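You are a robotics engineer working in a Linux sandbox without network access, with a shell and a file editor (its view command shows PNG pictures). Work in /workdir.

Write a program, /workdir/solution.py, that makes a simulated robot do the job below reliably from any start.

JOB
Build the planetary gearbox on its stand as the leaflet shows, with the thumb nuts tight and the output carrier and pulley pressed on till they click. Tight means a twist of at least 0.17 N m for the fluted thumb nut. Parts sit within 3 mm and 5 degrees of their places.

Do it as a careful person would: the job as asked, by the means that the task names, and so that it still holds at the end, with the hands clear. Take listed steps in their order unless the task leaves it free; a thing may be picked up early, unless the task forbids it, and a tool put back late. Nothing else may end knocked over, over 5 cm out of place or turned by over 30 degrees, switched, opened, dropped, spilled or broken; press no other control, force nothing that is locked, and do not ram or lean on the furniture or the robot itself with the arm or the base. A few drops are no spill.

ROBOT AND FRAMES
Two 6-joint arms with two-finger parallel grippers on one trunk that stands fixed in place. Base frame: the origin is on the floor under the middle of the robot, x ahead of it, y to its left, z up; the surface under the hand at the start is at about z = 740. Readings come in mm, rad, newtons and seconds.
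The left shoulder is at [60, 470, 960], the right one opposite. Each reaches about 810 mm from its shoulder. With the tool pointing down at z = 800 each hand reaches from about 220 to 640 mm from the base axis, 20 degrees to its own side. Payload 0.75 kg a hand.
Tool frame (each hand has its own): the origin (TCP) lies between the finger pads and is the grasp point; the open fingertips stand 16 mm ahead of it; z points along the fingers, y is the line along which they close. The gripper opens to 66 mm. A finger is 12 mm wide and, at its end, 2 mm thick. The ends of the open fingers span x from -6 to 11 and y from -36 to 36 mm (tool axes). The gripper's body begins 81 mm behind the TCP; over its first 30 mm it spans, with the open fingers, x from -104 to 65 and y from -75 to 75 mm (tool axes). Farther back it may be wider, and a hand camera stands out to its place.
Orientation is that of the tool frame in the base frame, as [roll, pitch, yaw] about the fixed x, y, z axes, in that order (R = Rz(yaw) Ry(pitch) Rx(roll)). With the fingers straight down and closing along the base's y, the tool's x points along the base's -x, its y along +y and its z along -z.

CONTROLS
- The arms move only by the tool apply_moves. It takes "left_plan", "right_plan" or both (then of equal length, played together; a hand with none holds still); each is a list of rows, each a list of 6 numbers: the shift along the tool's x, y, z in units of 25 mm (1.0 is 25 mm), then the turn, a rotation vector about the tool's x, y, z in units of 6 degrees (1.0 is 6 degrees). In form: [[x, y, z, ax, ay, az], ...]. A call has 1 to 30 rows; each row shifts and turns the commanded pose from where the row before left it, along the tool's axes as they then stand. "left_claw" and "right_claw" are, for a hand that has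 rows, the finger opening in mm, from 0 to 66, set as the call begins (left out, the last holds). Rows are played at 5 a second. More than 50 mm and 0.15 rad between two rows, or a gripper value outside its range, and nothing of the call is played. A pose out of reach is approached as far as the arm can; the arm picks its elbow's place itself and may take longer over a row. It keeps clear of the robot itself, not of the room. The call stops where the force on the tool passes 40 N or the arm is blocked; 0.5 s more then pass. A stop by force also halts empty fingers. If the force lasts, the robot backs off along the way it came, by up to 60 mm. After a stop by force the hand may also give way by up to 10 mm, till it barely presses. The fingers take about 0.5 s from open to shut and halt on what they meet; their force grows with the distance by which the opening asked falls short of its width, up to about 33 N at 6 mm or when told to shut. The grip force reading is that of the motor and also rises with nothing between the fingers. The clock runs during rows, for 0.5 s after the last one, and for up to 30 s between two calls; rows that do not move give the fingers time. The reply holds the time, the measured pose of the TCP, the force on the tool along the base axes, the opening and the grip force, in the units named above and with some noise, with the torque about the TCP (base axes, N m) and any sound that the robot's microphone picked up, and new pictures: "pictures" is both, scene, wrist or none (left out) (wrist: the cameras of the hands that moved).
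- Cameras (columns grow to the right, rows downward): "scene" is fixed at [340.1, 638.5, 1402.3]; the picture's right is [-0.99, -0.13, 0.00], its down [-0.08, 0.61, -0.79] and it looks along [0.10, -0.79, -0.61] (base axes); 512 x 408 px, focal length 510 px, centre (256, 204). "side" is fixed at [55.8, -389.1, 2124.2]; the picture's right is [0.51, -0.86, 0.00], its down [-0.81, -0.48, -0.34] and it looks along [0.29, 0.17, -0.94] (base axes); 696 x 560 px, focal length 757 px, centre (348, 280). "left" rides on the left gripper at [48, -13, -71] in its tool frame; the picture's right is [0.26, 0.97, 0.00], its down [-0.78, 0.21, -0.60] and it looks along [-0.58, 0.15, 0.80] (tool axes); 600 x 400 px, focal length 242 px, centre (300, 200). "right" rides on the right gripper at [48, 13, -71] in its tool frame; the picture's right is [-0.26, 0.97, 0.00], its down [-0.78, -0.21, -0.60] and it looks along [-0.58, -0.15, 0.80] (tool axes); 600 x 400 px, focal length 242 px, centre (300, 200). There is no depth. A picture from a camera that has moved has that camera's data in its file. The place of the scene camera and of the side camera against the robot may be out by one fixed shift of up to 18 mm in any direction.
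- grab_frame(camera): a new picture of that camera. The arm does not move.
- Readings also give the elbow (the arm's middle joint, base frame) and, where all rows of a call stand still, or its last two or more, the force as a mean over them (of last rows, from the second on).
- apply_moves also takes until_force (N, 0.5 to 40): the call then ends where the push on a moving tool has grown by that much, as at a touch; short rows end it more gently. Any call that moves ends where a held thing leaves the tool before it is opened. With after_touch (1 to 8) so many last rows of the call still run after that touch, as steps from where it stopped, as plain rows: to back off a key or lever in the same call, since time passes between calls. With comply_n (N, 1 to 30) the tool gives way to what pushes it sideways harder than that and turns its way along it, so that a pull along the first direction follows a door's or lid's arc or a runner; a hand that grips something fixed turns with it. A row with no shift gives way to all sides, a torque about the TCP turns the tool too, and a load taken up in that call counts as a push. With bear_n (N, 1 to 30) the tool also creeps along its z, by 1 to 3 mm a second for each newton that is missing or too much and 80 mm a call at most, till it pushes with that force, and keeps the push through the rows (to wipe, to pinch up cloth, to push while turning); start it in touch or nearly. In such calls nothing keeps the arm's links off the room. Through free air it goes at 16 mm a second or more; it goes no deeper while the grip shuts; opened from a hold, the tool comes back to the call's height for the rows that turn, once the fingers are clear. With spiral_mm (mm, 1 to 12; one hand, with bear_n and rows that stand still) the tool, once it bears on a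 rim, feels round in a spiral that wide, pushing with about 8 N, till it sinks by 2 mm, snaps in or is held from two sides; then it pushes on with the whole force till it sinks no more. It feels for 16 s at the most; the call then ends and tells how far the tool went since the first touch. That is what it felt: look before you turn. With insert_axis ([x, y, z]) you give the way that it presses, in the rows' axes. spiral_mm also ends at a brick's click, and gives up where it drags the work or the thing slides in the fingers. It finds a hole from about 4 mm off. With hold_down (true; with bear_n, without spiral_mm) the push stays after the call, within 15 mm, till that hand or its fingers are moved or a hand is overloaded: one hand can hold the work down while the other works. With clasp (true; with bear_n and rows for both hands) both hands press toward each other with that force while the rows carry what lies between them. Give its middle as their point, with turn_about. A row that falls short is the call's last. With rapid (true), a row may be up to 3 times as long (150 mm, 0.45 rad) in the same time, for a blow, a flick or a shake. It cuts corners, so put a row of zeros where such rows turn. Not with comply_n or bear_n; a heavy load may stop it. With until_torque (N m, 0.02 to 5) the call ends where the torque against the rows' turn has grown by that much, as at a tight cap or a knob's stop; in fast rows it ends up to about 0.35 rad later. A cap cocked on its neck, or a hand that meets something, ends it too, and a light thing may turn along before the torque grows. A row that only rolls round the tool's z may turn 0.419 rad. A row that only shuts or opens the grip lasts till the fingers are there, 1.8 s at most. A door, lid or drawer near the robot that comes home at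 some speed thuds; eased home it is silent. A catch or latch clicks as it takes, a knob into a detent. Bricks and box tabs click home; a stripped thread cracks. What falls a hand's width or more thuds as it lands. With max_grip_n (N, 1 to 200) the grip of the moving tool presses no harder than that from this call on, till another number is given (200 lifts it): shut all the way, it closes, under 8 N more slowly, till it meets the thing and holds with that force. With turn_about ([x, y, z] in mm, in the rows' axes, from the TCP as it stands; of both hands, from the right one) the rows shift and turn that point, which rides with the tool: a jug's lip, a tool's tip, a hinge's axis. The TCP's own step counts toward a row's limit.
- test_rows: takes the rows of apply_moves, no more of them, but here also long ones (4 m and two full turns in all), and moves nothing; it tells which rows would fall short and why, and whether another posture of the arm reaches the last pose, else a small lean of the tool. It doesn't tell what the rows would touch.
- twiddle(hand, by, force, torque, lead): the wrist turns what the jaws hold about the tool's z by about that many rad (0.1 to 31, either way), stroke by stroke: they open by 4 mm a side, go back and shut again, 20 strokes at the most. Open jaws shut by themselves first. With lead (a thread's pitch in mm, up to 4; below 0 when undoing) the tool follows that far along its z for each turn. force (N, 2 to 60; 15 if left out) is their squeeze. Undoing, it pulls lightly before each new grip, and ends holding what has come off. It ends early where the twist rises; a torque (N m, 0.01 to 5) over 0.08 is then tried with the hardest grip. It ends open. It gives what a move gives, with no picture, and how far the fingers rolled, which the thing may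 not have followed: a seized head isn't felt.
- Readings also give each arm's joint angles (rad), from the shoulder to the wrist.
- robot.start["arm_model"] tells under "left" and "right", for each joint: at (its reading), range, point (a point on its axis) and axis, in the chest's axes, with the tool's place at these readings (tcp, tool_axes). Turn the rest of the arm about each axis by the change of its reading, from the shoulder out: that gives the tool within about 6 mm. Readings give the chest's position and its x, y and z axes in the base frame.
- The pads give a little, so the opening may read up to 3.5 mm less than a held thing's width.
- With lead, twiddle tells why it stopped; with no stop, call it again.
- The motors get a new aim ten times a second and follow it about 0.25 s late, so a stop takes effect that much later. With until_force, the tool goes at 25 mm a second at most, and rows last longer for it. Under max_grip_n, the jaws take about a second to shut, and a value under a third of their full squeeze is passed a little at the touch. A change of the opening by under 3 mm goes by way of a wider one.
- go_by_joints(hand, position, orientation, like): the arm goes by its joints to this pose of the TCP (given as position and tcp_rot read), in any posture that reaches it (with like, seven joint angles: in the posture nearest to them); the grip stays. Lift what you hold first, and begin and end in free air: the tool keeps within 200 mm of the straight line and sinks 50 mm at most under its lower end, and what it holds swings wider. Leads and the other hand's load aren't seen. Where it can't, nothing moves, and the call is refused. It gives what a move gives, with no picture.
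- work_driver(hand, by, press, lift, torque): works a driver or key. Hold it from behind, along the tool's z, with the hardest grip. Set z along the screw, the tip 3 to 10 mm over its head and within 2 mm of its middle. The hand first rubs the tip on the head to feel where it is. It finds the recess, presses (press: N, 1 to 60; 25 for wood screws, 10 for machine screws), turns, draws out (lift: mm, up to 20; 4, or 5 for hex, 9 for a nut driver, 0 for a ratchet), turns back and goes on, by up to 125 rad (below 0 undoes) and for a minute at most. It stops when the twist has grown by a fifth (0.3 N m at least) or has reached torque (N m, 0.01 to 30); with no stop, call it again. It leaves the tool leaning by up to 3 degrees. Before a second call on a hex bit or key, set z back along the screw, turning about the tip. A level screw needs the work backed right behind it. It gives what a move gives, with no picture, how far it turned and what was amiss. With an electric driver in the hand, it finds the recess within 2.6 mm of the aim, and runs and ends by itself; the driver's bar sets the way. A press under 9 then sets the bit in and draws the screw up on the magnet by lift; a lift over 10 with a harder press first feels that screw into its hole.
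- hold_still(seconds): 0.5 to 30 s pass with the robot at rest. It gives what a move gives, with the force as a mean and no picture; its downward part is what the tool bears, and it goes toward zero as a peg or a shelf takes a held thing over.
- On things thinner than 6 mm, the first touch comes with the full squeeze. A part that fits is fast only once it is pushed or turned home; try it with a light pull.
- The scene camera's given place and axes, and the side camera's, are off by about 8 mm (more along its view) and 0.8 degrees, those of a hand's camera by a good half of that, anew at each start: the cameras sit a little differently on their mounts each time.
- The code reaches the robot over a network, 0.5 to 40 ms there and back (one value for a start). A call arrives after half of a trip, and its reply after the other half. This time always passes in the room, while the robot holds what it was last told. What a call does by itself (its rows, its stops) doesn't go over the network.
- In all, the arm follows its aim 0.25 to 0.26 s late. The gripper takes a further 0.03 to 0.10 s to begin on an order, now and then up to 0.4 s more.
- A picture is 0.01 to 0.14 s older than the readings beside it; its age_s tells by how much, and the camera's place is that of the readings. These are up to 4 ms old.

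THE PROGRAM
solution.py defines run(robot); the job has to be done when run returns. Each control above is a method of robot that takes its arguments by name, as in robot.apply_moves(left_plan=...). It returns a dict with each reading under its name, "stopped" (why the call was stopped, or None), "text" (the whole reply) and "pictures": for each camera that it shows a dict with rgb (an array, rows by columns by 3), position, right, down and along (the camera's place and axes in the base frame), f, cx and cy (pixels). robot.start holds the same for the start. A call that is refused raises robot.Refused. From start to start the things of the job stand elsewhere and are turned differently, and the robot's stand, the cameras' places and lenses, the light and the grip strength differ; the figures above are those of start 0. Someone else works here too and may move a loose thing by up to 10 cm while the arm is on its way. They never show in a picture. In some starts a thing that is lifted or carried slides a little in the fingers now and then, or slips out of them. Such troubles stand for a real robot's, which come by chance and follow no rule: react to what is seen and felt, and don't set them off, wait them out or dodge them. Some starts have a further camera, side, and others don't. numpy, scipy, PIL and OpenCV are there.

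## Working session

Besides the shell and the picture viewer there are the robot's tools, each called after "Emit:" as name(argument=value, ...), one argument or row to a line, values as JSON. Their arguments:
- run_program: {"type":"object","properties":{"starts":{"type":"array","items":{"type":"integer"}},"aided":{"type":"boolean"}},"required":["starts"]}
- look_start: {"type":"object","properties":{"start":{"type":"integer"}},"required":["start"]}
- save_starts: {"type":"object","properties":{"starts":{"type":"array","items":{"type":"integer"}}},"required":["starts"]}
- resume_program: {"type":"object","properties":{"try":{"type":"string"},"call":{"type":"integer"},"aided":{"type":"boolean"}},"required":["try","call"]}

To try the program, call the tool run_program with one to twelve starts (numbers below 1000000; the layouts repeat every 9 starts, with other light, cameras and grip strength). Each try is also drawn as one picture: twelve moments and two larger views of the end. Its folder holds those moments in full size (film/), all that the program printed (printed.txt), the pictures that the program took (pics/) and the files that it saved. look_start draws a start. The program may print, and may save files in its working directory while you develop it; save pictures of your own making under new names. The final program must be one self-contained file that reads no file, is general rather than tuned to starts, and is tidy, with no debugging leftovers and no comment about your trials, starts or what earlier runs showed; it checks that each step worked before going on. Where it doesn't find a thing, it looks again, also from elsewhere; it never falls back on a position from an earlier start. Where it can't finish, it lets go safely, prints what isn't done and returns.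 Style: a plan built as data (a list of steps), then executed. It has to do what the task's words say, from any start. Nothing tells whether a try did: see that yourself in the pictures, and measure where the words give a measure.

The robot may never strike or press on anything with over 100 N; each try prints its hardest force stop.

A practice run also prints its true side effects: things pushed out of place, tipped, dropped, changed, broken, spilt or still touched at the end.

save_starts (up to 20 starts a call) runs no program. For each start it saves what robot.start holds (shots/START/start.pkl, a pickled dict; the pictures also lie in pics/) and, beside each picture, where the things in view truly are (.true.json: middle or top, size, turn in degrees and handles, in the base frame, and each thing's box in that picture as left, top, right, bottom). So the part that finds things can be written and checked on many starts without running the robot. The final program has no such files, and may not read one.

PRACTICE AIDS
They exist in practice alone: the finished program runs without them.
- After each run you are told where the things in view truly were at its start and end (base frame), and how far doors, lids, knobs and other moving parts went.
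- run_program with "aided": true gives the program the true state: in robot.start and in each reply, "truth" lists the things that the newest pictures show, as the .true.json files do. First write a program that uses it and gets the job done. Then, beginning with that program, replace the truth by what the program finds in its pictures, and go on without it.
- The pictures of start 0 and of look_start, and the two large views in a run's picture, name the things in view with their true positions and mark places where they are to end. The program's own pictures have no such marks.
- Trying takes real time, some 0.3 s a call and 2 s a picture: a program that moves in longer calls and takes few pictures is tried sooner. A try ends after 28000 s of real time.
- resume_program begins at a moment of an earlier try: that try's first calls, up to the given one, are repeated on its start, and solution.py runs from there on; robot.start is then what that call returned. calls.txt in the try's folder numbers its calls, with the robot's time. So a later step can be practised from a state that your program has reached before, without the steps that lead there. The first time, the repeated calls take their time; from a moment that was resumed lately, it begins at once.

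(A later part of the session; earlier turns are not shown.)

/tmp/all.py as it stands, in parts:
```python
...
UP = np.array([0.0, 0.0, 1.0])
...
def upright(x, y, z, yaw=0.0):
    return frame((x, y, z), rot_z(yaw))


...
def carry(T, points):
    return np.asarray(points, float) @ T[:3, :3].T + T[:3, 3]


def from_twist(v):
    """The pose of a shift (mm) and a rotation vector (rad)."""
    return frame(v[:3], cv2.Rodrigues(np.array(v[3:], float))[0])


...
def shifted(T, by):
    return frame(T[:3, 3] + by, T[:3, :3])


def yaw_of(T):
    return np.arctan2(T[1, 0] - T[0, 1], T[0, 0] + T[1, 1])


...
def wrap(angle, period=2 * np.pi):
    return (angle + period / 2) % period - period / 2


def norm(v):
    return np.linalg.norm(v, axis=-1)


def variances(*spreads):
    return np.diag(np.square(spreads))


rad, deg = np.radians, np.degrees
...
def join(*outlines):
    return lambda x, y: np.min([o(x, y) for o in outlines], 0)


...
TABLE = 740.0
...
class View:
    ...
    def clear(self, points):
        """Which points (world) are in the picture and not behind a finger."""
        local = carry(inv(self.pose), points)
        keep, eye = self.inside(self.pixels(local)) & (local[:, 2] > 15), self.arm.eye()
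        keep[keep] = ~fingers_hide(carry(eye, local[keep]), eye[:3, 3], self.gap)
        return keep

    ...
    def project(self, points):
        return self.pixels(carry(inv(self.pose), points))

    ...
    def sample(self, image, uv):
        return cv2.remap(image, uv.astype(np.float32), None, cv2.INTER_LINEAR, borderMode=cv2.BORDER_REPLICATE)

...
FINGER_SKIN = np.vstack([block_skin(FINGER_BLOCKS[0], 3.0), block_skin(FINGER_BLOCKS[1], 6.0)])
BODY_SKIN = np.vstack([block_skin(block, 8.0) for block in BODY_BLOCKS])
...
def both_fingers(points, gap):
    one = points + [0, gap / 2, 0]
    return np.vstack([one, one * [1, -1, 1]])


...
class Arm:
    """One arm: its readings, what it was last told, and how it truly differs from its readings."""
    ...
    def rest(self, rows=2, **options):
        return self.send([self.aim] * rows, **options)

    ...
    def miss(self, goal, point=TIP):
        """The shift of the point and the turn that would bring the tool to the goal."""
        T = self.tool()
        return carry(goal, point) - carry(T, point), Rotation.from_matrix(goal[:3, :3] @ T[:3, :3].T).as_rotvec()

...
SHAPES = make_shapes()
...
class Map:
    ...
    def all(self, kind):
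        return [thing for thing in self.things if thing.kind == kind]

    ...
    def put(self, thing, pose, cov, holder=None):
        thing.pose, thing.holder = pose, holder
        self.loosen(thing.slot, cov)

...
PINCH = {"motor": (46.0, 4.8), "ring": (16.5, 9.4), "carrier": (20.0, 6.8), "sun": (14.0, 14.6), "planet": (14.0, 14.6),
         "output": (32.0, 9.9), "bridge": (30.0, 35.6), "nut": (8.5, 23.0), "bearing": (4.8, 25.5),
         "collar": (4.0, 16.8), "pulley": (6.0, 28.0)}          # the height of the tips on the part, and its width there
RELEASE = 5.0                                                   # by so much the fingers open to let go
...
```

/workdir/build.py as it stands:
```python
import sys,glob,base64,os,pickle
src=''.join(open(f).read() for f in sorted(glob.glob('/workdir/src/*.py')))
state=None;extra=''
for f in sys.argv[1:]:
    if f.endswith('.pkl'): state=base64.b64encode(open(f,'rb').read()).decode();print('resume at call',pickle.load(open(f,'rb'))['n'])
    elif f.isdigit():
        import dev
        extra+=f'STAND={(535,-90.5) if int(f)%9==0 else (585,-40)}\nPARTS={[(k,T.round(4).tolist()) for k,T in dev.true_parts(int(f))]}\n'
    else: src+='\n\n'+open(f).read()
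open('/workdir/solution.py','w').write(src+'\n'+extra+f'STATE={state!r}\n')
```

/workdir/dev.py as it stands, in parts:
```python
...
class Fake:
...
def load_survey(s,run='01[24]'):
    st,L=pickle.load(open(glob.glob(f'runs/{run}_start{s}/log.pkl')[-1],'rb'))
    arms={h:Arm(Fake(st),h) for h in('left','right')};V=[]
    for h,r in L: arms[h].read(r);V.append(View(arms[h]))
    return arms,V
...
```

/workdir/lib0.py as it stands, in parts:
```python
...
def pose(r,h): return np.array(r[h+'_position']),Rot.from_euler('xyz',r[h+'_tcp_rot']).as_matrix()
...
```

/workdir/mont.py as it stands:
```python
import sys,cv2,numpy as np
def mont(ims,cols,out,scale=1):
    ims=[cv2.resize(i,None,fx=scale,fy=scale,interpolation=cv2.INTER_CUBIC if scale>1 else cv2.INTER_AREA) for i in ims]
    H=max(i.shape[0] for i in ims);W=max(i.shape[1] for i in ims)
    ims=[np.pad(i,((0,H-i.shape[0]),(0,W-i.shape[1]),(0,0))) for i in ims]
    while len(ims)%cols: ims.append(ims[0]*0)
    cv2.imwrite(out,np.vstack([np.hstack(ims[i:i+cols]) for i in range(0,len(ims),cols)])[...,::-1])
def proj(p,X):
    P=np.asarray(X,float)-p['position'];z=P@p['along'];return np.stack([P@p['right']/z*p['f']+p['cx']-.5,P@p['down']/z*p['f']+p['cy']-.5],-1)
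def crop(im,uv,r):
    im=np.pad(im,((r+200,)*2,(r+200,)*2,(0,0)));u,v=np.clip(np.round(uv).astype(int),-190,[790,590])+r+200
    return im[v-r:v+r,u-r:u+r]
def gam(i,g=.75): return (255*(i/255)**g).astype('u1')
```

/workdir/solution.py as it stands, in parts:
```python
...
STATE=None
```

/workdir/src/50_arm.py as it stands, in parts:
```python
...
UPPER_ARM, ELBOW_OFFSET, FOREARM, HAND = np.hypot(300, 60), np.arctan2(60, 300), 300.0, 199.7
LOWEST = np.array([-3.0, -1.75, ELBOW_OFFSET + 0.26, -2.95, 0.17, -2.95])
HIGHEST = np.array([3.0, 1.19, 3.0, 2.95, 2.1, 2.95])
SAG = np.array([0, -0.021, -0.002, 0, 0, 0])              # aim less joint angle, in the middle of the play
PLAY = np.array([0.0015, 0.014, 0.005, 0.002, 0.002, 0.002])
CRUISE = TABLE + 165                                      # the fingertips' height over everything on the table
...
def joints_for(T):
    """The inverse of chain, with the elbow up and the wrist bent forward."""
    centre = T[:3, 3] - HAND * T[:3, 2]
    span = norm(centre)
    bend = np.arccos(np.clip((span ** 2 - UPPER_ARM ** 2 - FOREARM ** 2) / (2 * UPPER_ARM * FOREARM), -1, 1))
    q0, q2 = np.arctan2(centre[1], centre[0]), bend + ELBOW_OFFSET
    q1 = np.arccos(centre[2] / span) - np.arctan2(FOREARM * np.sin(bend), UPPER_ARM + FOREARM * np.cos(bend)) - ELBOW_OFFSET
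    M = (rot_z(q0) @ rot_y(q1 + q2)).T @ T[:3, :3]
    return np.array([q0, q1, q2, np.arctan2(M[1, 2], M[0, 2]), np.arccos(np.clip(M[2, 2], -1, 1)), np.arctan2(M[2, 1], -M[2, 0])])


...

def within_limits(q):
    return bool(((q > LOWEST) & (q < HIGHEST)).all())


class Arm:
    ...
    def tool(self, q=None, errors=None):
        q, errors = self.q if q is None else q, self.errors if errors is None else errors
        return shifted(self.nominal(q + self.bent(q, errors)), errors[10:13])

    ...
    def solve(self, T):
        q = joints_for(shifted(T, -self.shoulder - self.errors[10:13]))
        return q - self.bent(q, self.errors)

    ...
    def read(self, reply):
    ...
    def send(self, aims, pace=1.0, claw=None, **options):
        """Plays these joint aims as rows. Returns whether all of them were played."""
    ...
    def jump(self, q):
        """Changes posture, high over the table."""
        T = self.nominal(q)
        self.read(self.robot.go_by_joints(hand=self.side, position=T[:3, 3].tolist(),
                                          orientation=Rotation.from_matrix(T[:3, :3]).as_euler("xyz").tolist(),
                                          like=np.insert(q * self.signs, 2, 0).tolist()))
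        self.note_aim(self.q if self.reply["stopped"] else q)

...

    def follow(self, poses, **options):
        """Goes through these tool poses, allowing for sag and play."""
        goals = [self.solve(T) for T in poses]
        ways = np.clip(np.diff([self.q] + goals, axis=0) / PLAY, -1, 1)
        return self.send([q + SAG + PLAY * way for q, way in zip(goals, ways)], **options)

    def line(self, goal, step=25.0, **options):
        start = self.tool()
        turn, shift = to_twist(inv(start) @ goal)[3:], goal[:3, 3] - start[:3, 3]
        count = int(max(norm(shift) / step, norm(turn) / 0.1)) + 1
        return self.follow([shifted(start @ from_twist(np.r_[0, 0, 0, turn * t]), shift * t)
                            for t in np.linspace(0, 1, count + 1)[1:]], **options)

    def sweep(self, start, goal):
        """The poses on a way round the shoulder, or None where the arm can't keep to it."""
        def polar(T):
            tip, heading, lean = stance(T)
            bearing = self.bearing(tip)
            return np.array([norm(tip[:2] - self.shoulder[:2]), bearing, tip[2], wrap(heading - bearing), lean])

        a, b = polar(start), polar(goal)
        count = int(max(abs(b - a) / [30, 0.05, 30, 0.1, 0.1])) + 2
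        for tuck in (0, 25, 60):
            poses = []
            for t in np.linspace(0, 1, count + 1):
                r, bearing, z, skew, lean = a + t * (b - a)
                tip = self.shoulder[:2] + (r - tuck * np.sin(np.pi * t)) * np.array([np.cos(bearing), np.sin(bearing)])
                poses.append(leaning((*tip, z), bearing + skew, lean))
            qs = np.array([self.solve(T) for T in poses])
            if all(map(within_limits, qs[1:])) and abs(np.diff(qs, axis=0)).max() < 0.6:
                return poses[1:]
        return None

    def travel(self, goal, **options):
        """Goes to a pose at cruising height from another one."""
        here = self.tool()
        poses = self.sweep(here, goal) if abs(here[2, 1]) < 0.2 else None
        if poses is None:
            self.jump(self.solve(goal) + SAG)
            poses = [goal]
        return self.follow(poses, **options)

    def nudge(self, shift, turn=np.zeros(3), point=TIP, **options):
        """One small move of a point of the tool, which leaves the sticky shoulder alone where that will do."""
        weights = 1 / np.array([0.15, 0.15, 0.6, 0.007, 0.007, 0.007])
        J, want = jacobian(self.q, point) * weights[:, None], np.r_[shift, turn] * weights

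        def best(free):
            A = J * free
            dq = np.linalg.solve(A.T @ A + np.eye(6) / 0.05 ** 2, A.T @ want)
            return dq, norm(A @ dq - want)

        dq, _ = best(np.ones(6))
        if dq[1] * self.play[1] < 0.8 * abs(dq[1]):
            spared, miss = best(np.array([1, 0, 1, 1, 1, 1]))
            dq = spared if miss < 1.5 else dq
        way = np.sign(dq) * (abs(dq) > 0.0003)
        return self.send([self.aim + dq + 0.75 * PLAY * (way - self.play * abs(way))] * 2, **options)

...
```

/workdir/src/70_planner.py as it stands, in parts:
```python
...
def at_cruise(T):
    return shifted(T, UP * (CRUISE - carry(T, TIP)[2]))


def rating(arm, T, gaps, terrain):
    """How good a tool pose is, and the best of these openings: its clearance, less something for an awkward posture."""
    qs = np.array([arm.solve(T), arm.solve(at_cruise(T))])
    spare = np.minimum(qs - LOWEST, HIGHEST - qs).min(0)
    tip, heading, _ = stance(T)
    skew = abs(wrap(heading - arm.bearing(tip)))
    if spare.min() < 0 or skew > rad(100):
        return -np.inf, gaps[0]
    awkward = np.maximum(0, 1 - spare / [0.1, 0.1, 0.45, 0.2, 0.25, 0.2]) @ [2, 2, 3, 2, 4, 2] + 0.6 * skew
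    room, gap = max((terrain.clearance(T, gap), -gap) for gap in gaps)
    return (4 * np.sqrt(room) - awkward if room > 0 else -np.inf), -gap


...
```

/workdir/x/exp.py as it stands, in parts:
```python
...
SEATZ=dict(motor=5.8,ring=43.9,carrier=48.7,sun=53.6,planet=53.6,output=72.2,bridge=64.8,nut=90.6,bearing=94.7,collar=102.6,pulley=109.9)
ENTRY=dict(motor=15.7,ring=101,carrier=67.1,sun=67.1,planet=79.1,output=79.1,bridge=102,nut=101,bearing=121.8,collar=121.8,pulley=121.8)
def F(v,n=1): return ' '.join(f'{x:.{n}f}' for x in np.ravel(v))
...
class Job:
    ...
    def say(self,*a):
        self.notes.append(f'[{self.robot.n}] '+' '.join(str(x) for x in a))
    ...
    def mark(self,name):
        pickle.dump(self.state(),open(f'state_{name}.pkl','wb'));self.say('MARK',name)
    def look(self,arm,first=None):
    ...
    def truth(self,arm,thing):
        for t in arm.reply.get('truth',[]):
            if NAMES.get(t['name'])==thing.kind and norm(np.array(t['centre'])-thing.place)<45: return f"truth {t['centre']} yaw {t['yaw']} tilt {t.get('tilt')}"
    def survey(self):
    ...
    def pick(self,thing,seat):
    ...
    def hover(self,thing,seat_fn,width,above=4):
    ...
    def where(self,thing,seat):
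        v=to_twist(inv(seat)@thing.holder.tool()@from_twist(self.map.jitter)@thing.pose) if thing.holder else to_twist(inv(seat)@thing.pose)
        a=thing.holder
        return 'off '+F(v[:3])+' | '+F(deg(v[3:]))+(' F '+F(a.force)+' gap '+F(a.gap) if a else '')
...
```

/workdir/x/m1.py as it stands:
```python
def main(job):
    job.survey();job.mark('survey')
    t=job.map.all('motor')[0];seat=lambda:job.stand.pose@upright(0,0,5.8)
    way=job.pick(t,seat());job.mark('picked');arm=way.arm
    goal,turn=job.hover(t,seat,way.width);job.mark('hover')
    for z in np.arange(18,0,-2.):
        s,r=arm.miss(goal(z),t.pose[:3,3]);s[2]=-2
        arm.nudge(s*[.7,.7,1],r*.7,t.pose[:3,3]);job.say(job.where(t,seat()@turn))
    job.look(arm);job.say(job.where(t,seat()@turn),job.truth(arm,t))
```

```bash
cd /workdir; python3 - <<'E'
s=open('src/50_arm.py').read()
s=s.replace("LOWEST = np.array([-3.0, -1.75, ELBOW_OFFSET + 0.26, -2.95, 0.17, -2.95])","LOWEST = np.array([-3.0, -1.75, ELBOW_OFFSET + 0.26, -2.95, -1.75, -2.95])")
s=s.replace("SAG = np.array","STRAIGHT_WRIST = 0.2\nSAG = np.array")
s=s.replace('''"""The inverse of chain, with the elbow up and the wrist bent forward."""''','''"""The inverse of chain, with the elbow up and the forearm always rolled to the same side."""''')
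s=s.replace('''    return np.array([q0, q1, q2, np.arctan2(M[1, 2], M[0, 2]), np.arccos(np.clip(M[2, 2], -1, 1)), np.arctan2(M[2, 1], -M[2, 0])])
''','''    way = 1 if M[1, 2] > 0 else -1
    return np.array([q0, q1, q2, np.arctan2(way * M[1, 2], way * M[0, 2]), way * np.arccos(np.clip(M[2, 2], -1, 1)),
                     np.arctan2(way * M[2, 1], -way * M[2, 0])])
''')
s=s.replace('''def within_limits(q):
    return bool(((q > LOWEST) & (q < HIGHEST)).all())
''','''def to_spare(q):
    """How far each joint is from its limits, and the wrist from being straight."""
    spare = np.minimum(q - LOWEST, HIGHEST - q)
    spare[4] = min(spare[4], abs(q[4]) - STRAIGHT_WRIST)
    return spare
''')
a=s.index('    def follow(');b=s.index('    def line(')
s=s[:a]+'''    def follow(self, goals, **options):
        """Goes through these joint angles, allowing for sag and play."""
        ways = np.clip(np.diff([self.q, *goals], axis=0) / PLAY, -1, 1)
        return self.send([q + SAG + PLAY * way for q, way in zip(goals, ways)], **options)

'''+s[b:]
s=s.replace('''        return self.follow([shifted(start @ from_twist(np.r_[0, 0, 0, turn * t]), shift * t)
''','''        return self.follow([self.solve(shifted(start @ from_twist(np.r_[0, 0, 0, turn * t]), shift * t))
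''')
a=s.index('    def sweep(');b=s.index('    def nudge(')
s=s[:a]+'''    def travel(self, goal, **options):
        """Goes by the joints from one pose at cruising height to another, without dipping between them."""
        end = self.solve(goal)
        path = np.linspace(self.q, end, int(max(abs(end - self.q) / [0.06, 0.06, 0.1, 0.15, 0.1, 0.15])) + 2)[1:]
        for q in path[:-1]:
            skin = carry(self.tool(q), np.vstack([both_fingers(FINGER_SKIN, self.gap), BODY_SKIN]))
            lowest = skin[skin[:, 2].argmin()]
            q[1] -= max(0, CRUISE - 5 - lowest[2]) / norm(lowest[:2] - self.shoulder[:2])
        if end[4] * self.q[4] < 0:
            bends = path[:, 4] * np.sign(end[4])
            before, path = path[bends < -STRAIGHT_WRIST], np.vstack([path[:-1][bends[:-1] > STRAIGHT_WRIST], end])
            if len(before) and not self.follow(before):
                return False
            self.jump(path[0] + SAG)
        return self.follow(path, **options)

'''+s[b:]
s=s.replace('"""Changes posture, high over the table."""','"""Takes the wrist through its straight posture, where rows can\'t tell the joints what to do."""')
open('src/50_arm.py','w').write(s)
s=open('src/70_planner.py').read()
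s=s.replace('''    qs = np.array([arm.solve(T), arm.solve(at_cruise(T))])
    spare = np.minimum(qs - LOWEST, HIGHEST - qs).min(0)
''','''    spare = np.minimum(to_spare(arm.solve(T)), to_spare(arm.solve(at_cruise(T))))
''')
open('src/70_planner.py','w').write(s)
E
./py build.py x/exp.py x/m1.py 1
```

```text
(no output)
```

Emit:
run_program(
  starts=[1],
  aided=true,
)

```text
start 1: the program crashed; ended at 63 s after 33 calls; force stops 0; side effects: gb motor is still touched; picture: runs/016_start1/film.png
truly, at the start (base frame, mm): sun gear middle [466.0, -68.0, 749.0], turned -94.0 degrees; bare stepper motor middle [391.0, 6.0, 771.0], turned -89.0 degrees; ring gear housing middle [695.0, 153.0, 751.0], turned -89.0 degrees; pinned planet carrier middle [466.0, 134.0, 755.0], turned -54.0 degrees; bearing bridge middle [657.0, -192.0, 758.0], turned -79.0 degrees; sealed bearing middle [733.0, -299.0, 744.0], turned -114.0 degrees; spacer collar middle [619.0, -384.0, 744.0], turned -124.0 degrees; planet gear middle [470.0, -131.0, 749.0], turned 84.0 degrees; planet gear middle [384.0, -215.0, 749.0], turned 109.0 degrees; planet gear middle [558.0, -133.0, 749.0], turned 38.0 degrees; planet gear middle [527.0, -227.0, 749.0], turned 108.0 degrees; output carrier middle [633.0, -305.0, 765.0], turned -61.0 degrees; belt pulley middle [494.0, -365.0, 748.0], turned -61.0 degrees; fluted thumb nut middle [747.0, -395.0, 748.0], turned -66.0 degrees; fluted thumb nut middle [628.0, -449.0, 748.0], turned -123.0 degrees; fluted thumb nut middle [443.0, -391.0, 748.0], turned -114.0 degrees
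truly, at the end (base frame, mm): sun gear middle [466.0, -68.0, 749.0], turned -94.0 degrees; bare stepper motor middle [513.0, 55.0, 937.0], turned -114.0 degrees; ring gear housing middle [695.0, 153.0, 751.0], turned -89.0 degrees; pinned planet carrier middle [466.0, 134.0, 755.0], turned -54.0 degrees; bearing bridge middle [657.0, -192.0, 758.0], turned -79.0 degrees; sealed bearing middle [733.0, -299.0, 744.0], turned -114.0 degrees; spacer collar middle [619.0, -384.0, 744.0], turned -124.0 degrees; planet gear middle [470.0, -131.0, 749.0], turned 84.0 degrees; planet gear middle [384.0, -215.0, 749.0], turned 109.0 degrees; planet gear middle [558.0, -133.0, 749.0], turned 38.0 degrees; planet gear middle [527.0, -227.0, 749.0], turned 108.0 degrees; output carrier middle [633.0, -305.0, 765.0], turned -61.0 degrees; belt pulley middle [494.0, -365.0, 748.0], turned -61.0 degrees; fluted thumb nut middle [747.0, -395.0, 748.0], turned -66.0 degrees; fluted thumb nut middle [628.0, -449.0, 748.0], turned -123.0 degrees; fluted thumb nut middle [443.0, -391.0, 748.0], turned -114.0 degrees
Traceback (most recent call last):
  File "solution.py", line 1017, in run
    main(job)
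    ~~~~^^^^^
  File "solution.py", line 1027, in main
    goal,turn=job.hover(t,seat,way.width);job.mark('hover')
              ~~~~~~~~~^^^^^^^^^^^^^^^^^^
  File "solution.py", line 1003, in hover
    arm.travel(at_cruise(goal(e)));self.look(arm)
    ~~~~~~~~~~^^^^^^^^^^^^^^^^^^^^
  File "solution.py", line 685, in travel
    self.jump(path[0] + SAG)
    ~~~~~~~~~^^^^^^^^^^^^^^^
  File "solution.py", line 650, in jump
    self.read(self.robot.go_by_joints(hand=self.side, position=T[:3, 3].tolist(),
              ~~~~~~~~~~~~~~~~~~~~~~~^^^^^^^^^^^^^^^^^^^^^^^^^^^^^^^^^^^^^^^^^^^^
  File "solution.py", line 928, in g
    o=f(**kw);s.n+=1;s.log.append((k,kw,o));return o
Refused: it found no way there; nothing moved
```

```bash
cd /workdir; cat runs/016_start1/notes.txt | cut -c1-200
```

```text
[3] look sta:0.71/1.5 rin:0.70/2.3 car:0.69/1.3 pla:0.73/0.9 jit 0.0 0.0 -0.0
[5] look sta:0.74/2.0 bri:0.70/1.5 rin:0.69/1.3 car:0.67/2.4 out:0.71/0.7 mot:0.70/0.9 sun:0.70/0.3 pla:0.70/1.3 pla:0.70/0.6 jit 0.1 0.1 -0.0
[7] look sta:0.72/2.0 car:0.72/2.0 mot:0.70/1.3 jit 0.0 -0.1 0.0
[11] look sta:0.75/1.4 bri:0.75/3.1 mot:0.77/1.8 pul:0.75/0.6 sun:0.75/1.4 pla:0.76/0.6 pla:0.73/1.7 pla:0.75/2.0 nut:0.78/0.6 jit 0.0 0.0 0.0
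[13] look sta:0.78/2.2 bri:0.70/1.1 out:0.72/1.2 pul:0.70/1.5 pla:0.78/0.4 pla:0.73/0.9 bea:0.72/0.7 nut:0.74/0.4 nut:0.75/0.3 nut:0.74/1.9 col:0.78/0.6 jit -0.0 -0.0 -0.0
[15] look sta:0.74/1.4 bri:0.70/1.7 rin:0.71/1.4 out:0.74/1.1 mot:0.74/2.7 sun:0.69/1.5 pla:0.68/0.7 pla:0.72/0.4 pla:0.71/1.4 jit 0.1 -0.0 -0.1
[19] look sta:0.74/0.8 bri:0.71/0.3 rin:0.61/1.9 car:0.75/1.3 sun:0.73/0.7 pla:0.70/0.6 pla:0.71/0.8 pla:0.74/0.8 jit -0.1 -0.0 -0.0
[19] MARK survey
[19] PICK motor right 91.1 46.0 21.8
[21] look rin:0.62/0.9 car:0.73/1.5 mot:0.76/1.4 jit 0.1 -0.0 -0.2
[23] look car:0.78/1.6 mot:0.77/1.2 jit 0.1 -0.2 -0.0
[24] miss 1.4 2.0 -0.9 | 0.5 -0.1 -0.4 F -1.3 -1.5 1.7 gap 21.5
[25] look mot:0.69/2.0 jit 0.1 -0.2 0.0
[27] miss 0.1 -0.4 -0.4 | -0.2 -0.2 0.2 F -2.2 -1.6 1.7 gap 21.5
[28] closed miss -0.6 -0.9 -0.8 | -0.5 0.2 0.1 F -0.1 -0.8 0.4 gap 4.5
[30] look mot*:0.74/0.5 jit 0.0 0.0 0.0
[30] in hand change 0.2 -0.3 -0.0 -0.5 0.5 0.2 gap 4.5 388.8 3.7 762.2 truth [389.0, 4.0, 793.0] yaw -89.0 tilt 0
[31] MARK picked
```

```bash
cd /workdir; ./py -c "
from dev import *
L=pickle.load(open('runs/016_start1/log.pkl','rb'))
a=Arm(Fake(L[0][2]),'right')
for i,(k,kw,o) in enumerate(L):
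    if i>6 and i<20 or i>29: a.read(o);print(i+1,k,len(kw.get('right_plan',[])),o['clock'],a.q,o['stopped'],np.round(kw.get('like',[]),2),o['text'][:100].replace('\n',' ') if not o['text'].startswith('clock') else '')
st=pickle.load(open('shots/1/start.pkl','rb'));print([j['range'] for j in st['arm_model']['right']['joints']] if 'joints' in st['arm_model']['right'] else st['arm_model']['right'])
"
```

```text
8 apply_moves 28 25.1 [ 0.51 -0.3   2.25  1.27  0.28  1.07] None [] 
9 go_by_joints 0 26.4 [ 0.61 -0.35  2.49  1.72 -0.19  1.39] None [ 0.62 -0.37  0.    2.49  1.72 -0.2   1.4 ] 
10 apply_moves 9 28.7 [ 0.71 -0.43  2.69  2.07 -0.59  1.66] None [] 
11 apply_moves 2 29.6 [ 0.71 -0.43  2.69  2.07 -0.6   1.66] None [] 
12 apply_moves 13 33.0 [ 0.46  0.31  1.83  2.26 -0.55  1.22] None [] 
13 apply_moves 2 34.0 [ 0.46  0.32  1.83  2.27 -0.55  1.22] None [] 
14 apply_moves 7 36.4 [ 0.83  0.51  1.52  2.4  -0.61  1.03] None [] 
15 apply_moves 2 37.4 [ 0.83  0.51  1.52  2.4  -0.61  1.03] None [] 
16 apply_moves 4 39.2 [ 0.76  0.57  1.4   1.92 -0.24  1.33] None [] 
17 go_by_joints 0 40.6 [0.67 0.65 1.25 1.32 0.23 1.69] None [0.67 0.64 0.   1.23 1.3  0.24 1.71] 
18 apply_moves 7 42.8 [0.56 0.77 1.04 0.56 0.8  2.16] None [] 
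19 apply_moves 2 43.7 [0.56 0.77 1.04 0.55 0.8  2.16] None [] 
20 apply_moves 6 47.1 [0.78 0.51 1.55 0.89 0.71 1.68] None [] 
31 apply_moves 4 60.3 [0.78 0.52 1.56 0.9  0.7  1.67] None [] 
32 apply_moves 8 62.6 [0.81 0.63 1.36 1.35 0.21 1.48] None [] 
{'at': [0.2042, -0.08255, 0.0, 1.58493, -0.00209, 1.65318, 0.20246], 'range': [[-3.05433, 3.05433], [-1.81514, 1.22173], [0.0, 0.0], [0.03491, 3.10669], [-3.05433, 3.05433], [-1.8326, 2.19911], [-3.05433, 3.05433]], 'point': [[60.0, -470.0, -48.0], [60.0, -470.0, 0.0], [60.0, -470.0, 0.0], [93.9, -463.0, 303.9], [289.3, -422.5, 317.5], [387.0, -402.3, 324.4], [385.6, -402.8, 219.6]], 'axis': [[0.0, 0.0, 1.0], [-0.2028, 0.9792, 0.0], [0.0, 0.0, 0.0], [-0.2028, 0.9792, 0.0], [0.9769, 0.2024, 0.0683], [-0.2027, 0.9792, -0.0021], [-0.0133, -0.0049, -0.9999]], 'slides': [False, False, False, False, False, False, False], 'tcp': [384.4, -403.3, 124.7], 'tool_axes': [[-0.9999, -0.0008, 0.0125], [-0.0009, 1.0, -0.0049], [-0.0125, -0.0049, -0.9999]]}
```

```bash
cd /workdir; python3 - <<'E'
s=open('src/50_arm.py').read()
a=s.index('        if end[4] * self.q[4] < 0:');b=s.index('        return self.follow(path, **options)')
s=s[:a]+s[b:]
s=s.replace('''        for q in path[:-1]:
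''','''        if end[4] * self.q[4] < 0:
            ends = np.clip(np.array([self.q[4], end[4]]), -0.25, 0.25)
            done = np.interp(path[:, 4] * np.sign(end[4]), np.array([self.q[4], *ends, end[4]]) * np.sign(end[4]), [0, 0.5, 0.5, 1])
            done[-1] = 1
            path[:, 3::2] = self.q[3::2] + done[:, None] * (end - self.q)[3::2]
        for q in path[:-1]:
''')
open('src/50_arm.py','w').write(s)
s=open('x/m1.py').read()
s=s.replace("    job.survey();job.mark('survey')\n","").replace("way=job.pick(t,seat());job.mark('picked');arm=way.arm","arm=t.holder").replace("way.width","4.8")
open('x/m1.py','w').write(s)
s=open('x/exp.py').read()
s=s.replace("arm.travel(at_cruise(goal(e)));self.look(arm)","self.say(arm.travel(at_cruise(goal(e))),F(arm.q,2),F(arm.solve(at_cruise(goal(e))),2));self.look(arm)")
s=s.replace("        main(job)\n","        main(job)\n    except Exception:\n        import traceback;job.say(traceback.format_exc()[-700:])\n")
open('x/exp.py','w').write(s)
E
./py build.py x/exp.py x/m1.py runs/016_start1/state_picked.pkl
```

```text
resume at call 31
```

Emit:
resume_program(
  try="016_start1",
  call=31,
  aided=true,
)

```text
start 1: the program ran to its end; ended at 86 s after 21 calls; force stops 0; side effects: gb motor is still touched; picture: runs/017_start1/film.png
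truly, at the start (base frame, mm): sun gear middle [466.0, -68.0, 749.0], turned -94.0 degrees; bare stepper motor middle [391.0, 6.0, 771.0], turned -89.0 degrees; ring gear housing middle [695.0, 153.0, 751.0], turned -89.0 degrees; pinned planet carrier middle [466.0, 134.0, 755.0], turned -54.0 degrees; bearing bridge middle [657.0, -192.0, 758.0], turned -79.0 degrees; sealed bearing middle [733.0, -299.0, 744.0], turned -114.0 degrees; spacer collar middle [619.0, -384.0, 744.0], turned -124.0 degrees; planet gear middle [470.0, -131.0, 749.0], turned 84.0 degrees; planet gear middle [384.0, -215.0, 749.0], turned 109.0 degrees; planet gear middle [558.0, -133.0, 749.0], turned 38.0 degrees; planet gear middle [527.0, -227.0, 749.0], turned 108.0 degrees; output carrier middle [633.0, -305.0, 765.0], turned -61.0 degrees; belt pulley middle [494.0, -365.0, 748.0], turned -61.0 degrees; fluted thumb nut middle [747.0, -395.0, 748.0], turned -66.0 degrees; fluted thumb nut middle [628.0, -449.0, 748.0], turned -123.0 degrees; fluted thumb nut middle [443.0, -391.0, 748.0], turned -114.0 degrees
truly, at the end (base frame, mm): sun gear middle [466.0, -68.0, 749.0], turned -94.0 degrees; bare stepper motor middle [585.0, -40.0, 777.0], turned 180.0 degrees; ring gear housing middle [695.0, 153.0, 751.0], turned -89.0 degrees; pinned planet carrier middle [466.0, 134.0, 755.0], turned -54.0 degrees; bearing bridge middle [657.0, -192.0, 758.0], turned -79.0 degrees; sealed bearing middle [733.0, -299.0, 744.0], turned -114.0 degrees; spacer collar middle [619.0, -384.0, 744.0], turned -124.0 degrees; planet gear middle [470.0, -131.0, 749.0], turned 84.0 degrees; planet gear middle [384.0, -215.0, 749.0], turned 109.0 degrees; planet gear middle [558.0, -133.0, 749.0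], turned 38.0 degrees; planet gear middle [527.0, -227.0, 749.0], turned 108.0 degrees; output carrier middle [633.0, -305.0, 765.0], turned -61.0 degrees; belt pulley middle [494.0, -365.0, 748.0], turned -61.0 degrees; fluted thumb nut middle [747.0, -395.0, 748.0], turned -66.0 degrees; fluted thumb nut middle [628.0, -449.0, 748.0], turned -123.0 degrees; fluted thumb nut middle [443.0, -391.0, 748.0], turned -114.0 degrees
```

```bash
cd /workdir; cat $(ls -d runs/* | tail -1)/notes.txt | cut -c1-200
```

```text
[32] True 0.88 0.91 0.83 2.38 -0.99 1.13 0.88 0.91 0.82 2.38 -0.99 1.12
[33] look sta:0.75/0.6 bri:0.72/1.0 rin:0.73/1.2 mot*:0.72/1.4 jit 0.0 0.2 -0.1
[35] look sta:0.74/1.2 bri:0.70/0.7 rin:0.72/1.0 mot*:0.73/0.8 jit 0.1 -0.0 -0.2
[37] look sta:0.75/1.4 bri:0.70/0.5 rin:0.70/0.9 mot*:0.73/0.7 jit -0.2 -0.1 -0.0
[41] look sta:0.76/1.3 bri:0.70/0.6 rin:0.72/0.8 mot*:0.74/0.5 jit -0.2 -0.1 -0.1
[41] off -0.2 -0.0 13.6 | 0.4 -0.1 -0.2 F -2.7 -3.4 -2.0 gap 4.5 truth [585.0, -40.0, 790.0] yaw 180.0 tilt 1
[42] look sta:0.75/0.9 bri:0.69/0.6 rin:0.71/0.9 mot*:0.74/0.5 jit -0.1 -0.0 -0.1
[42] off -0.3 -0.1 13.7 | 0.4 -0.1 -0.2 F -2.4 -3.2 -2.1 gap 4.5 truth [585.0, -40.0, 791.0] yaw 180.0 tilt 1
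[42] MARK hover
[43] off -0.6 -0.2 13.8 | 0.2 0.0 -0.5 F 0.3 0.8 -1.5 gap 4.5
[44] off -0.0 -0.1 13.1 | 0.4 -0.1 -0.2 F -1.9 -1.5 -1.0 gap 4.5
[45] off -0.2 -1.0 10.9 | 0.1 0.1 0.0 F 1.1 1.1 -1.5 gap 4.5
[46] off -0.3 -0.9 10.1 | -0.0 0.1 -0.1 F 0.2 0.1 -1.2 gap 4.5
[47] off 0.3 -0.6 7.3 | -0.1 0.2 -0.0 F 1.4 1.5 -1.1 gap 4.5
[48] off -0.6 -0.5 6.8 | -0.3 0.0 0.2 F -1.9 -0.6 -2.2 gap 4.5
[49] off -0.0 0.3 4.3 | -0.1 -0.2 0.1 F -2.2 -3.5 -1.3 gap 4.5
[50] off -0.1 0.4 2.8 | 0.0 -0.1 0.0 F -1.6 -3.9 -0.8 gap 4.5
[51] off -0.0 0.6 0.3 | 0.1 -0.1 -0.1 F -3.9 -4.4 0.7 gap 4.5
[52] look sta:0.73/1.2 bri:0.71/0.5 rin:0.70/0.8 mot*:0.73/0.8 jit -0.2 -0.1 -0.2
[52] off 0.1 0.5 0.3 | 0.2 -0.1 -0.1 F -3.7 -4.5 0.1 gap 4.5 truth [585.0, -40.0, 777.0] yaw 180.0 tilt 0
```

```bash
cd /workdir; cat > x/seq.py <<'E'
def seats(job,kind,i):
    S=job.stand.pose;m=job.map
    one=lambda k:[t for t in m.all(k) if t.built_in][0].pose
    at=lambda T,yaw,xy=(0,0):upright(*carry(T,(*xy,0))[:2],TABLE+SEATZ[kind],yaw)
    y0=yaw_of(S)
    if kind in('motor','ring'): return at(S,y0)
    if kind=='carrier': return at(one('motor'),y0)
    if kind=='bridge': return at(S,y0)
    if kind=='nut': return at(S,y0,50*np.array([np.cos(i*2*np.pi/3),np.sin(i*2*np.pi/3)]))
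    C=one('carrier');phi=wrap(yaw_of(C)-y0,np.pi/2);C=C@upright(0,0,0,y0+phi-yaw_of(C));r=wrap(yaw_of(one('ring'))-y0,rad(10))
    if kind=='sun': return at(one('motor'),y0+4*phi-3*r)
    if kind=='planet': return at(C,y0+rad(15)-2*phi+3*r,24*np.array([np.cos(i*np.pi/2),np.sin(i*np.pi/2)]))
    if kind=='output': return at(C,y0+phi)
    return at(one('output'),y0)
def lower(job,t,goal,seat,floor=0):
    arm=t.holder;p=t.pose[:3,3];e=ENTRY[t.kind]-SEATZ[t.kind];free=None
    for k in range(70):
        s,r=arm.miss(goal(SEATZ[t.kind]),p);h=-s[2]
        if h<floor+.7: return True
        step=2 if h>e-3 else min(4,h-floor+.5)
        w=.7 if h>e-1 else .4
        s=s*w;s[2]=-step;arm.nudge(s,r*w,p);job.say(job.where(t,seat))
        if k<3: free=arm.force[2] if free is None else max(free,arm.force[2])
        elif arm.force[2]>free+4: return h<floor+2
    return False
def release(job,t,width,seat):
    arm=t.holder
    arm.rest(4,claw=width+RELEASE);job.map.put(t,seat,variances(.7,.7,.5,.02,.02,.04));t.built_in=True
    for o in job.map.things:
        if o.built_in and o.kind!='stand': job.map.cov[o.slot,o.slot]+=variances(.2,.2,.1,.002,.002,.02)
    arm.line(shifted(arm.tool(),UP*25),step=8);job.look(arm);job.say('PLACED',t.kind,job.where(t,seat),job.truth(arm,t))
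    arm.line(at_cruise(arm.tool()))
STEPS=[('motor',0),('ring',0),('carrier',0),('sun',0)]+[('planet',i) for i in range(4)]+[('output',0),('bridge',0)]+[('nut',i) for i in range(3)]+[('bearing',0),('collar',0),('pulley',0)]
def main(job):
    if not STATE: job.survey();job.mark('survey')
    for kind,i in STEPS:
        if sum(t.built_in for t in job.map.all(kind))>i: continue
        seat=lambda:seats(job,kind,i);floor=3.5*(kind=='bearing')
        t=max((t for t in job.map.all(kind) if not t.built_in),key=lambda t:(t.holder is not None,-norm(t.place-job.stand.place)))
        if t.holder is None: job.pick(t,shifted(seat(),UP*floor));job.mark(f'{kind}{i}_picked')
        goal,turn=job.hover(t,seat,PINCH[kind][1]);job.mark(f'{kind}{i}_hover')
        if not lower(job,t,goal,seat()@turn,floor):
            job.look(t.holder);job.say('BLOCKED',job.where(t,seat()@turn),job.truth(t.holder,t));job.mark(f'{kind}{i}_blocked');return
        release(job,t,PINCH[kind][1],seat()@turn);job.mark(f'{kind}{i}_done')
E
cat > notes.sh <<'E'
#!/bin/bash
# notes.sh [run] : the notes of the newest (or given) run
d=$(ls -d /workdir/runs/${1}* | tail -1); echo $d; cat $d/notes.txt
E
chmod +x notes.sh
./py build.py x/exp.py x/seq.py runs/016_start1/state_picked.pkl
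```

```text
resume at call 31
```

Emit:
resume_program(
  try="016_start1",
  call=31,
  aided=true,
)

```text
start 1: the program ran to its end; ended at 280 s after 173 calls; force stops 0; side effects: gb lower is still touched; picture: runs/018_start1/film.png
truly, at the start (base frame, mm): sun gear middle [466.0, -68.0, 749.0], turned -94.0 degrees; bare stepper motor middle [391.0, 6.0, 771.0], turned -89.0 degrees; ring gear housing middle [695.0, 153.0, 751.0], turned -89.0 degrees; pinned planet carrier middle [466.0, 134.0, 755.0], turned -54.0 degrees; bearing bridge middle [657.0, -192.0, 758.0], turned -79.0 degrees; sealed bearing middle [733.0, -299.0, 744.0], turned -114.0 degrees; spacer collar middle [619.0, -384.0, 744.0], turned -124.0 degrees; planet gear middle [470.0, -131.0, 749.0], turned 84.0 degrees; planet gear middle [384.0, -215.0, 749.0], turned 109.0 degrees; planet gear middle [558.0, -133.0, 749.0], turned 38.0 degrees; planet gear middle [527.0, -227.0, 749.0], turned 108.0 degrees; output carrier middle [633.0, -305.0, 765.0], turned -61.0 degrees; belt pulley middle [494.0, -365.0, 748.0], turned -61.0 degrees; fluted thumb nut middle [747.0, -395.0, 748.0], turned -66.0 degrees; fluted thumb nut middle [628.0, -449.0, 748.0], turned -123.0 degrees; fluted thumb nut middle [443.0, -391.0, 748.0], turned -114.0 degrees
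truly, at the end (base frame, mm): sun gear middle [407.0, -87.0, 749.0], turned -104.0 degrees; bare stepper motor middle [585.0, -40.0, 777.0], turned 180.0 degrees; ring gear housing middle [592.0, -40.0, 795.0], turned -91.0 degrees; pinned planet carrier middle [585.0, -40.0, 805.0], turned -89.0 degrees; bearing bridge middle [657.0, -192.0, 758.0], turned -79.0 degrees; sealed bearing middle [733.0, -299.0, 744.0], turned -114.0 degrees; spacer collar middle [619.0, -384.0, 744.0], turned -124.0 degrees; planet gear middle [470.0, -131.0, 749.0], turned 84.0 degrees; planet gear middle [384.0, -215.0, 749.0], turned 109.0 degrees; planet gear middle [558.0, -133.0, 749.0], turned 38.0 degrees; planet gear middle [527.0, -227.0, 749.0], turned 108.0 degrees; output carrier middle [633.0, -305.0, 765.0], turned -61.0 degrees; belt pulley middle [494.0, -365.0, 748.0], turned -61.0 degrees; fluted thumb nut middle [747.0, -395.0, 748.0], turned -66.0 degrees; fluted thumb nut middle [628.0, -449.0, 748.0], turned -123.0 degrees; fluted thumb nut middle [443.0, -391.0, 748.0], turned -114.0 degrees
```

```bash
cd /workdir; ./notes.sh | grep -v '\] look' | cut -c1-170 | tail -n +16
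```

```text
[57] MARK motor0_done
[58] PICK ring left -8.9 46.0 26.4
[63] miss -2.2 2.5 -12.9 | 1.0 0.6 -0.3 F -2.3 1.6 2.1 gap 26.0
[72] miss -0.9 0.9 -1.9 | -0.3 -0.1 -0.2 F -2.2 2.5 1.2 gap 26.0
[73] closed miss -1.9 2.2 -3.3 | 0.0 0.4 -0.3 F -0.9 0.6 0.6 gap 9.0
[75] in hand change 0.9 -0.1 -0.3 0.1 -0.1 2.3 gap 9.0 690.5 149.4 775.9 truth [697.0, 149.0, 786.0] yaw -86.0 tilt 1
[76] MARK ring0_picked
[77] True -0.87 0.96 0.68 0.59 0.87 2.27 -0.87 0.97 0.69 0.60 0.86 2.27
[91] off -0.0 -0.9 60.8 | 0.2 0.2 0.2 F -1.4 1.5 -0.4 gap 9.0 truth [592.0, -41.0, 855.0] yaw -90.0 tilt 1
[99] off 0.1 -0.1 61.8 | 0.5 0.3 0.2 F -3.6 3.8 -0.3 gap 9.0 truth [593.0, -40.0, 856.0] yaw -90.0 tilt 1
[99] MARK ring0_hover
[100] off 0.1 -1.2 60.1 | 0.1 0.3 0.1 F 1.6 -2.0 -0.4 gap 9.0
[101] off -0.3 -1.0 58.3 | 0.1 0.3 0.1 F 1.1 -2.8 0.0 gap 9.0
[102] off -1.0 0.5 52.5 | 0.3 0.5 0.1 F 3.7 -3.5 -0.3 gap 9.0
[103] off -0.8 0.5 52.5 | 0.3 0.4 0.1 F -2.5 1.8 0.7 gap 9.0
[104] off -0.1 0.1 52.2 | 0.1 0.2 0.1 F -2.4 1.8 0.2 gap 9.0
[105] off 0.8 -0.5 50.1 | 0.1 -0.1 -0.0 F -1.9 0.6 1.8 gap 9.0
[106] off 0.8 -0.4 47.8 | -0.1 -0.2 0.0 F -1.7 0.9 2.2 gap 9.0
[107] off 0.8 -0.5 44.6 | -0.1 -0.2 0.1 F -1.1 1.2 0.5 gap 9.0
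[108] off 0.8 -0.2 40.4 | -0.2 -0.4 0.1 F 0.8 -0.3 0.7 gap 9.0
[109] off -0.4 1.0 31.1 | 0.4 0.1 0.0 F -2.7 4.2 0.2 gap 9.0
[110] off -0.5 1.0 28.1 | 0.4 0.2 0.0 F -2.9 2.6 1.4 gap 9.0
[111] off 0.3 -0.5 26.4 | -0.0 -0.0 0.1 F -1.0 1.0 1.8 gap 9.0
[112] off 0.6 -0.3 23.4 | 0.0 -0.1 -0.0 F -1.8 1.6 0.4 gap 9.0
[113] off 0.1 -0.5 17.9 | 0.0 0.1 -0.0 F -0.4 0.4 0.5 gap 9.0
[114] off 0.2 -0.7 14.2 | -0.1 0.1 0.0 F -0.2 1.0 -0.4 gap 9.0
[115] off 0.4 -0.4 10.7 | -0.1 0.1 0.1 F -1.0 0.5 0.8 gap 9.0
[116] off -0.2 0.5 5.6 | -0.1 0.1 0.1 F -1.7 0.2 0.1 gap 9.0
[117] off 0.0 -0.4 2.2 | -0.0 0.1 -0.3 F -0.6 0.7 0.0 gap 9.0
[118] off -0.2 -0.1 0.6 | 0.0 0.1 -0.3 F -2.2 2.0 1.3 gap 9.0
[121] PLACED ring off -0.2 -0.2 0.1 | 0.2 -0.4 -0.4 truth [592.0, -40.0, 795.0] yaw -90.0 tilt 0
[122] MARK ring0_done
[122] PICK carrier left 5.8 46.0 23.8
[127] miss -1.4 2.5 -12.2 | 1.1 0.4 -0.1 F -1.2 1.8 1.6 gap 24.0
[130] miss -0.1 -0.1 0.1 | 0.1 0.1 -0.1 F -1.1 2.1 0.8 gap 24.0
[131] closed miss -0.3 1.2 -0.0 | 0.2 0.1 0.2 F -0.8 1.2 1.5 gap 6.0
[133] in hand change -0.1 0.6 -0.5 0.7 -0.2 0.7 gap 5.8 467.7 128.0 779.8 truth [468.0, 128.0, 796.0] yaw -54.0 tilt 1
[134] MARK carrier0_picked
[135] True -0.88 0.86 0.87 0.40 0.65 2.59 -0.88 0.87 0.87 0.40 0.64 2.59
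[144] off 0.3 0.4 23.3 | 0.1 0.0 -0.1 F -2.9 4.2 0.6 gap 6.0 truth [586.0, -41.0, 827.0] yaw -90.0 tilt 1
[147] off -0.1 -0.1 21.4 | -0.3 -0.0 0.2 F -2.7 4.3 0.5 gap 6.0 truth [585.0, -41.0, 826.0] yaw -90.0 tilt 1
[147] MARK carrier0_hover
[148] off -0.3 0.0 20.0 | -0.2 0.2 0.1 F -1.8 2.0 0.6 gap 6.0
[149] off -0.7 -0.5 16.1 | -0.3 0.6 -0.0 F -1.1 1.8 0.6 gap 6.0
[150] off 0.1 0.9 16.1 | 0.0 0.0 0.3 F -2.2 1.9 1.4 gap 6.0
[151] off 0.4 0.9 15.3 | 0.2 -0.1 0.2 F -1.0 0.4 0.7 gap 6.0
[152] off 0.5 0.7 12.1 | 0.1 -0.1 -0.0 F -1.0 0.9 2.2 gap 6.0
[153] off 0.6 0.5 8.6 | 0.0 -0.2 -0.1 F -1.7 1.5 2.0 gap 6.0
[154] off 0.4 0.6 4.5 | -0.0 -0.2 -0.0 F -0.9 1.4 2.3 gap 6.0
[155] off 0.4 -0.0 0.7 | -0.1 0.1 -0.3 F -1.4 3.0 2.5 gap 6.0
[156] off 0.7 0.2 0.6 | 0.0 0.0 -0.3 F -1.4 2.4 3.2 gap 6.0
[159] PLACED carrier off -0.1 -0.2 0.6 | 0.5 -0.2 1.4 truth [585.0, -41.0, 805.0] yaw -89.0 tilt 0
[160] MARK carrier0_done
[161] PICK sun right 81.3 46.0 31.6
[166] miss 1.8 1.9 -0.4 | 0.5 -0.1 -0.2 F -2.3 -1.3 2.2 gap 31.8
[170] miss 0.4 -0.1 0.2 | 0.0 -0.0 -0.1 F -4.0 -0.9 1.5 gap 31.8
[171] closed miss 0.3 -0.2 0.3 | 0.0 -0.0 -0.1 F -1.6 -1.0 1.1 gap 0.0
[173] in hand change 0.0 0.0 0.0 -0.0 0.0 -0.0 gap 0.0 464.3 -67.8 770.9 None
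[174] MARK sun0_picked
[175] True 0.87 0.86 0.91 2.38 -0.92 1.10 0.87 0.87 0.89 2.38 -0.92 1.10
[189] off 1.4 -0.9 16.5 | 0.4 -0.5 0.1 F -1.0 -0.9 0.2 gap 0.0 None
[193] off 0.1 -0.1 16.9 | 0.0 -0.2 -0.5 F -0.7 -0.8 0.1 gap 0.0 None
[193] MARK sun0_hover
[194] off 0.1 0.2 16.9 | 0.2 -0.2 -0.4 F 1.0 0.9 0.7 gap 0.0
[195] off -0.5 0.3 15.4 | 0.2 -0.1 0.0 F 0.9 2.3 0.6 gap 0.0
[196] off -0.2 0.4 13.5 | -0.1 -0.1 -0.2 F 1.3 1.5 -0.4 gap 0.0
[197] off -0.1 0.3 11.5 | -0.0 0.1 0.1 F 0.7 2.4 1.1 gap 0.0
[198] off -1.7 -0.1 12.6 | -0.4 0.7 -0.1 F -0.4 0.1 0.5 gap 0.0
[199] off -1.3 -0.2 12.0 | -0.2 0.5 0.1 F 1.5 -0.3 0.1 gap 0.0
[200] off 1.0 1.8 6.4 | 0.4 -0.5 0.1 F -3.9 -4.5 0.8 gap 0.0
[201] off -1.2 -0.4 6.2 | -0.1 0.3 0.2 F -1.9 -2.6 0.7 gap 0.0
[202] off -1.2 -0.6 4.9 | -0.1 0.2 0.1 F -3.7 -4.2 3.4 gap 0.0
[203] off -2.4 -0.8 4.4 | -0.1 0.7 -0.0 F -1.1 -1.6 5.7 gap 0.0
[204] BLOCKED off -2.2 -0.7 4.4 | -0.0 0.8 0.1 F -1.4 -1.8 6.1 gap 0.0 None
[204] MARK sun0_blocked
```

```bash
cd /workdir; ls /tmp/cal*.pkl | wc -l; cat > /tmp/col.py <<'E'
from dev import *
from collections import defaultdict
D=defaultdict(list);ims=[]
for s in range(9):
    arms,V=load_survey(s);things,poses,cal=pickle.load(open(f'/tmp/cal{s}.pkl','rb'))
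    for h,a in arms.items(): a.mount,a.errors=cal[h]
    tabs=[]
    for v,P in zip(V,poses):
        v.pose=P;L=np.log(v.rgb.astype(np.float32)+4)
        g=np.mgrid[230:720:8,-560:400:8].reshape(2,-1).T;g=np.c_[g,np.full(len(g),TABLE)];g=g[v.clear(g)]
        tab=np.median(v.sample(L,v.project(g)[None])[0],0);tabs.append(np.exp(tab))
        for k,T in things:
            sh=SHAPES[k];p=carry(T,sh.relief[::max(1,len(sh.relief)//300)])
            ok=v.clear(p)
            if ok.mean()<.9 or norm(T[:2,3]-P[:2,3])>230: continue
            c=v.sample(L,v.project(p[ok])[None])[0]-tab
            f=np.c_[c.mean(1),c[:,0]-c[:,1],c[:,1]-c[:,2]]
            D[k].append(np.r_[np.median(f,0),s])
    print(s,np.median(tabs,0),np.std(np.log(tabs),0))
for k,a in D.items():
    a=np.array(a);print(f'{k:8}',len(a),' | '.join(' '.join(f'{x:5.2f}' for x in np.percentile(a[:,i],[0,5,50,95,100])) for i in range(3)))
E
./py /tmp/col.py
```

```text
9
0 [160.83 140.86 103.43] [0.07 0.07 0.08]
1 [175.23 151.3  109.38] [0.09 0.1  0.12]
2 [162.   141.99 100.74] [0.1  0.1  0.11]
3 [171.85 147.5   96.9 ] [0.06 0.06 0.07]
4 [149.79 135.12 101.66] [0.07 0.08 0.1 ]
5 [139.12 119.83  92.34] [0.09 0.09 0.1 ]
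6 [165.72 142.36 100.05] [0.11 0.12 0.13]
7 [168.3  148.37 106.42] [0.08 0.09 0.1 ]
8 [176.17 161.65 122.01] [0.14 0.15 0.16]
ring     8 -0.63 -0.63 -0.58 -0.38 -0.34 | -0.49 -0.48 -0.45 -0.36 -0.35 | -0.82 -0.82 -0.79 -0.70 -0.69
carrier  29  0.03  0.09  0.19  0.32  0.39 | -0.12 -0.12 -0.10 -0.09 -0.09 | -0.29 -0.28 -0.27 -0.23 -0.22
stand    20 -0.61 -0.54 -0.39 -0.24 -0.18 | -0.16 -0.16 -0.13 -0.12 -0.11 | -0.33 -0.33 -0.30 -0.24 -0.23
collar   26 -1.09 -0.99 -0.71 -0.47 -0.37 |  0.42  0.45  0.68  0.93  0.94 | -0.20 -0.18 -0.11 -0.04 -0.03
planet   114 -1.20 -0.92 -0.50 -0.17 -0.04 |  0.26  0.28  0.43  0.52  0.54 | -0.02  0.00  0.26  0.61  0.72
pulley   28 -0.66 -0.59  0.21  0.62  0.66 | -0.15 -0.13 -0.11 -0.07 -0.07 | -0.33 -0.32 -0.27 -0.18 -0.16
nut      46 -1.61 -1.39 -0.89 -0.43 -0.36 | -0.09 -0.08 -0.06 -0.02 -0.01 | -0.26 -0.25 -0.20 -0.13 -0.08
bearing  18 -1.00 -0.82 -0.24  0.31  0.44 | -0.12 -0.12 -0.10 -0.08 -0.08 | -0.33 -0.32 -0.27 -0.21 -0.20
output   19 -0.03 -0.00  0.16  0.23  0.28 | -0.11 -0.11 -0.10 -0.09 -0.09 | -0.28 -0.28 -0.27 -0.22 -0.20
bridge   10 -0.74 -0.64 -0.45 -0.38 -0.35 | -0.67 -0.62 -0.53 -0.44 -0.43 |  0.04  0.04  0.15  0.25  0.31
sun      33 -0.54 -0.51 -0.23 -0.06 -0.05 |  0.02  0.02  0.05  0.07  0.08 |  0.27  0.29  0.56  0.92  0.99
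motor    27 -0.46 -0.27  0.34  0.49  0.53 | -0.14 -0.13 -0.11 -0.09 -0.08 | -0.32 -0.30 -0.27 -0.25 -0.20
```

```bash
cd /workdir; cat > /tmp/v1.py <<'E'
from dev import *
ims=[]
for s,i in((2,7),(3,6),(5,8),(6,2),(7,5),(8,1)):
    arms,V=load_survey(s);ims.append(V[i].rgb)
mont(ims,3,'v/a.png',.8)
E
./py /tmp/v1.py
```

```text
(no output)
```

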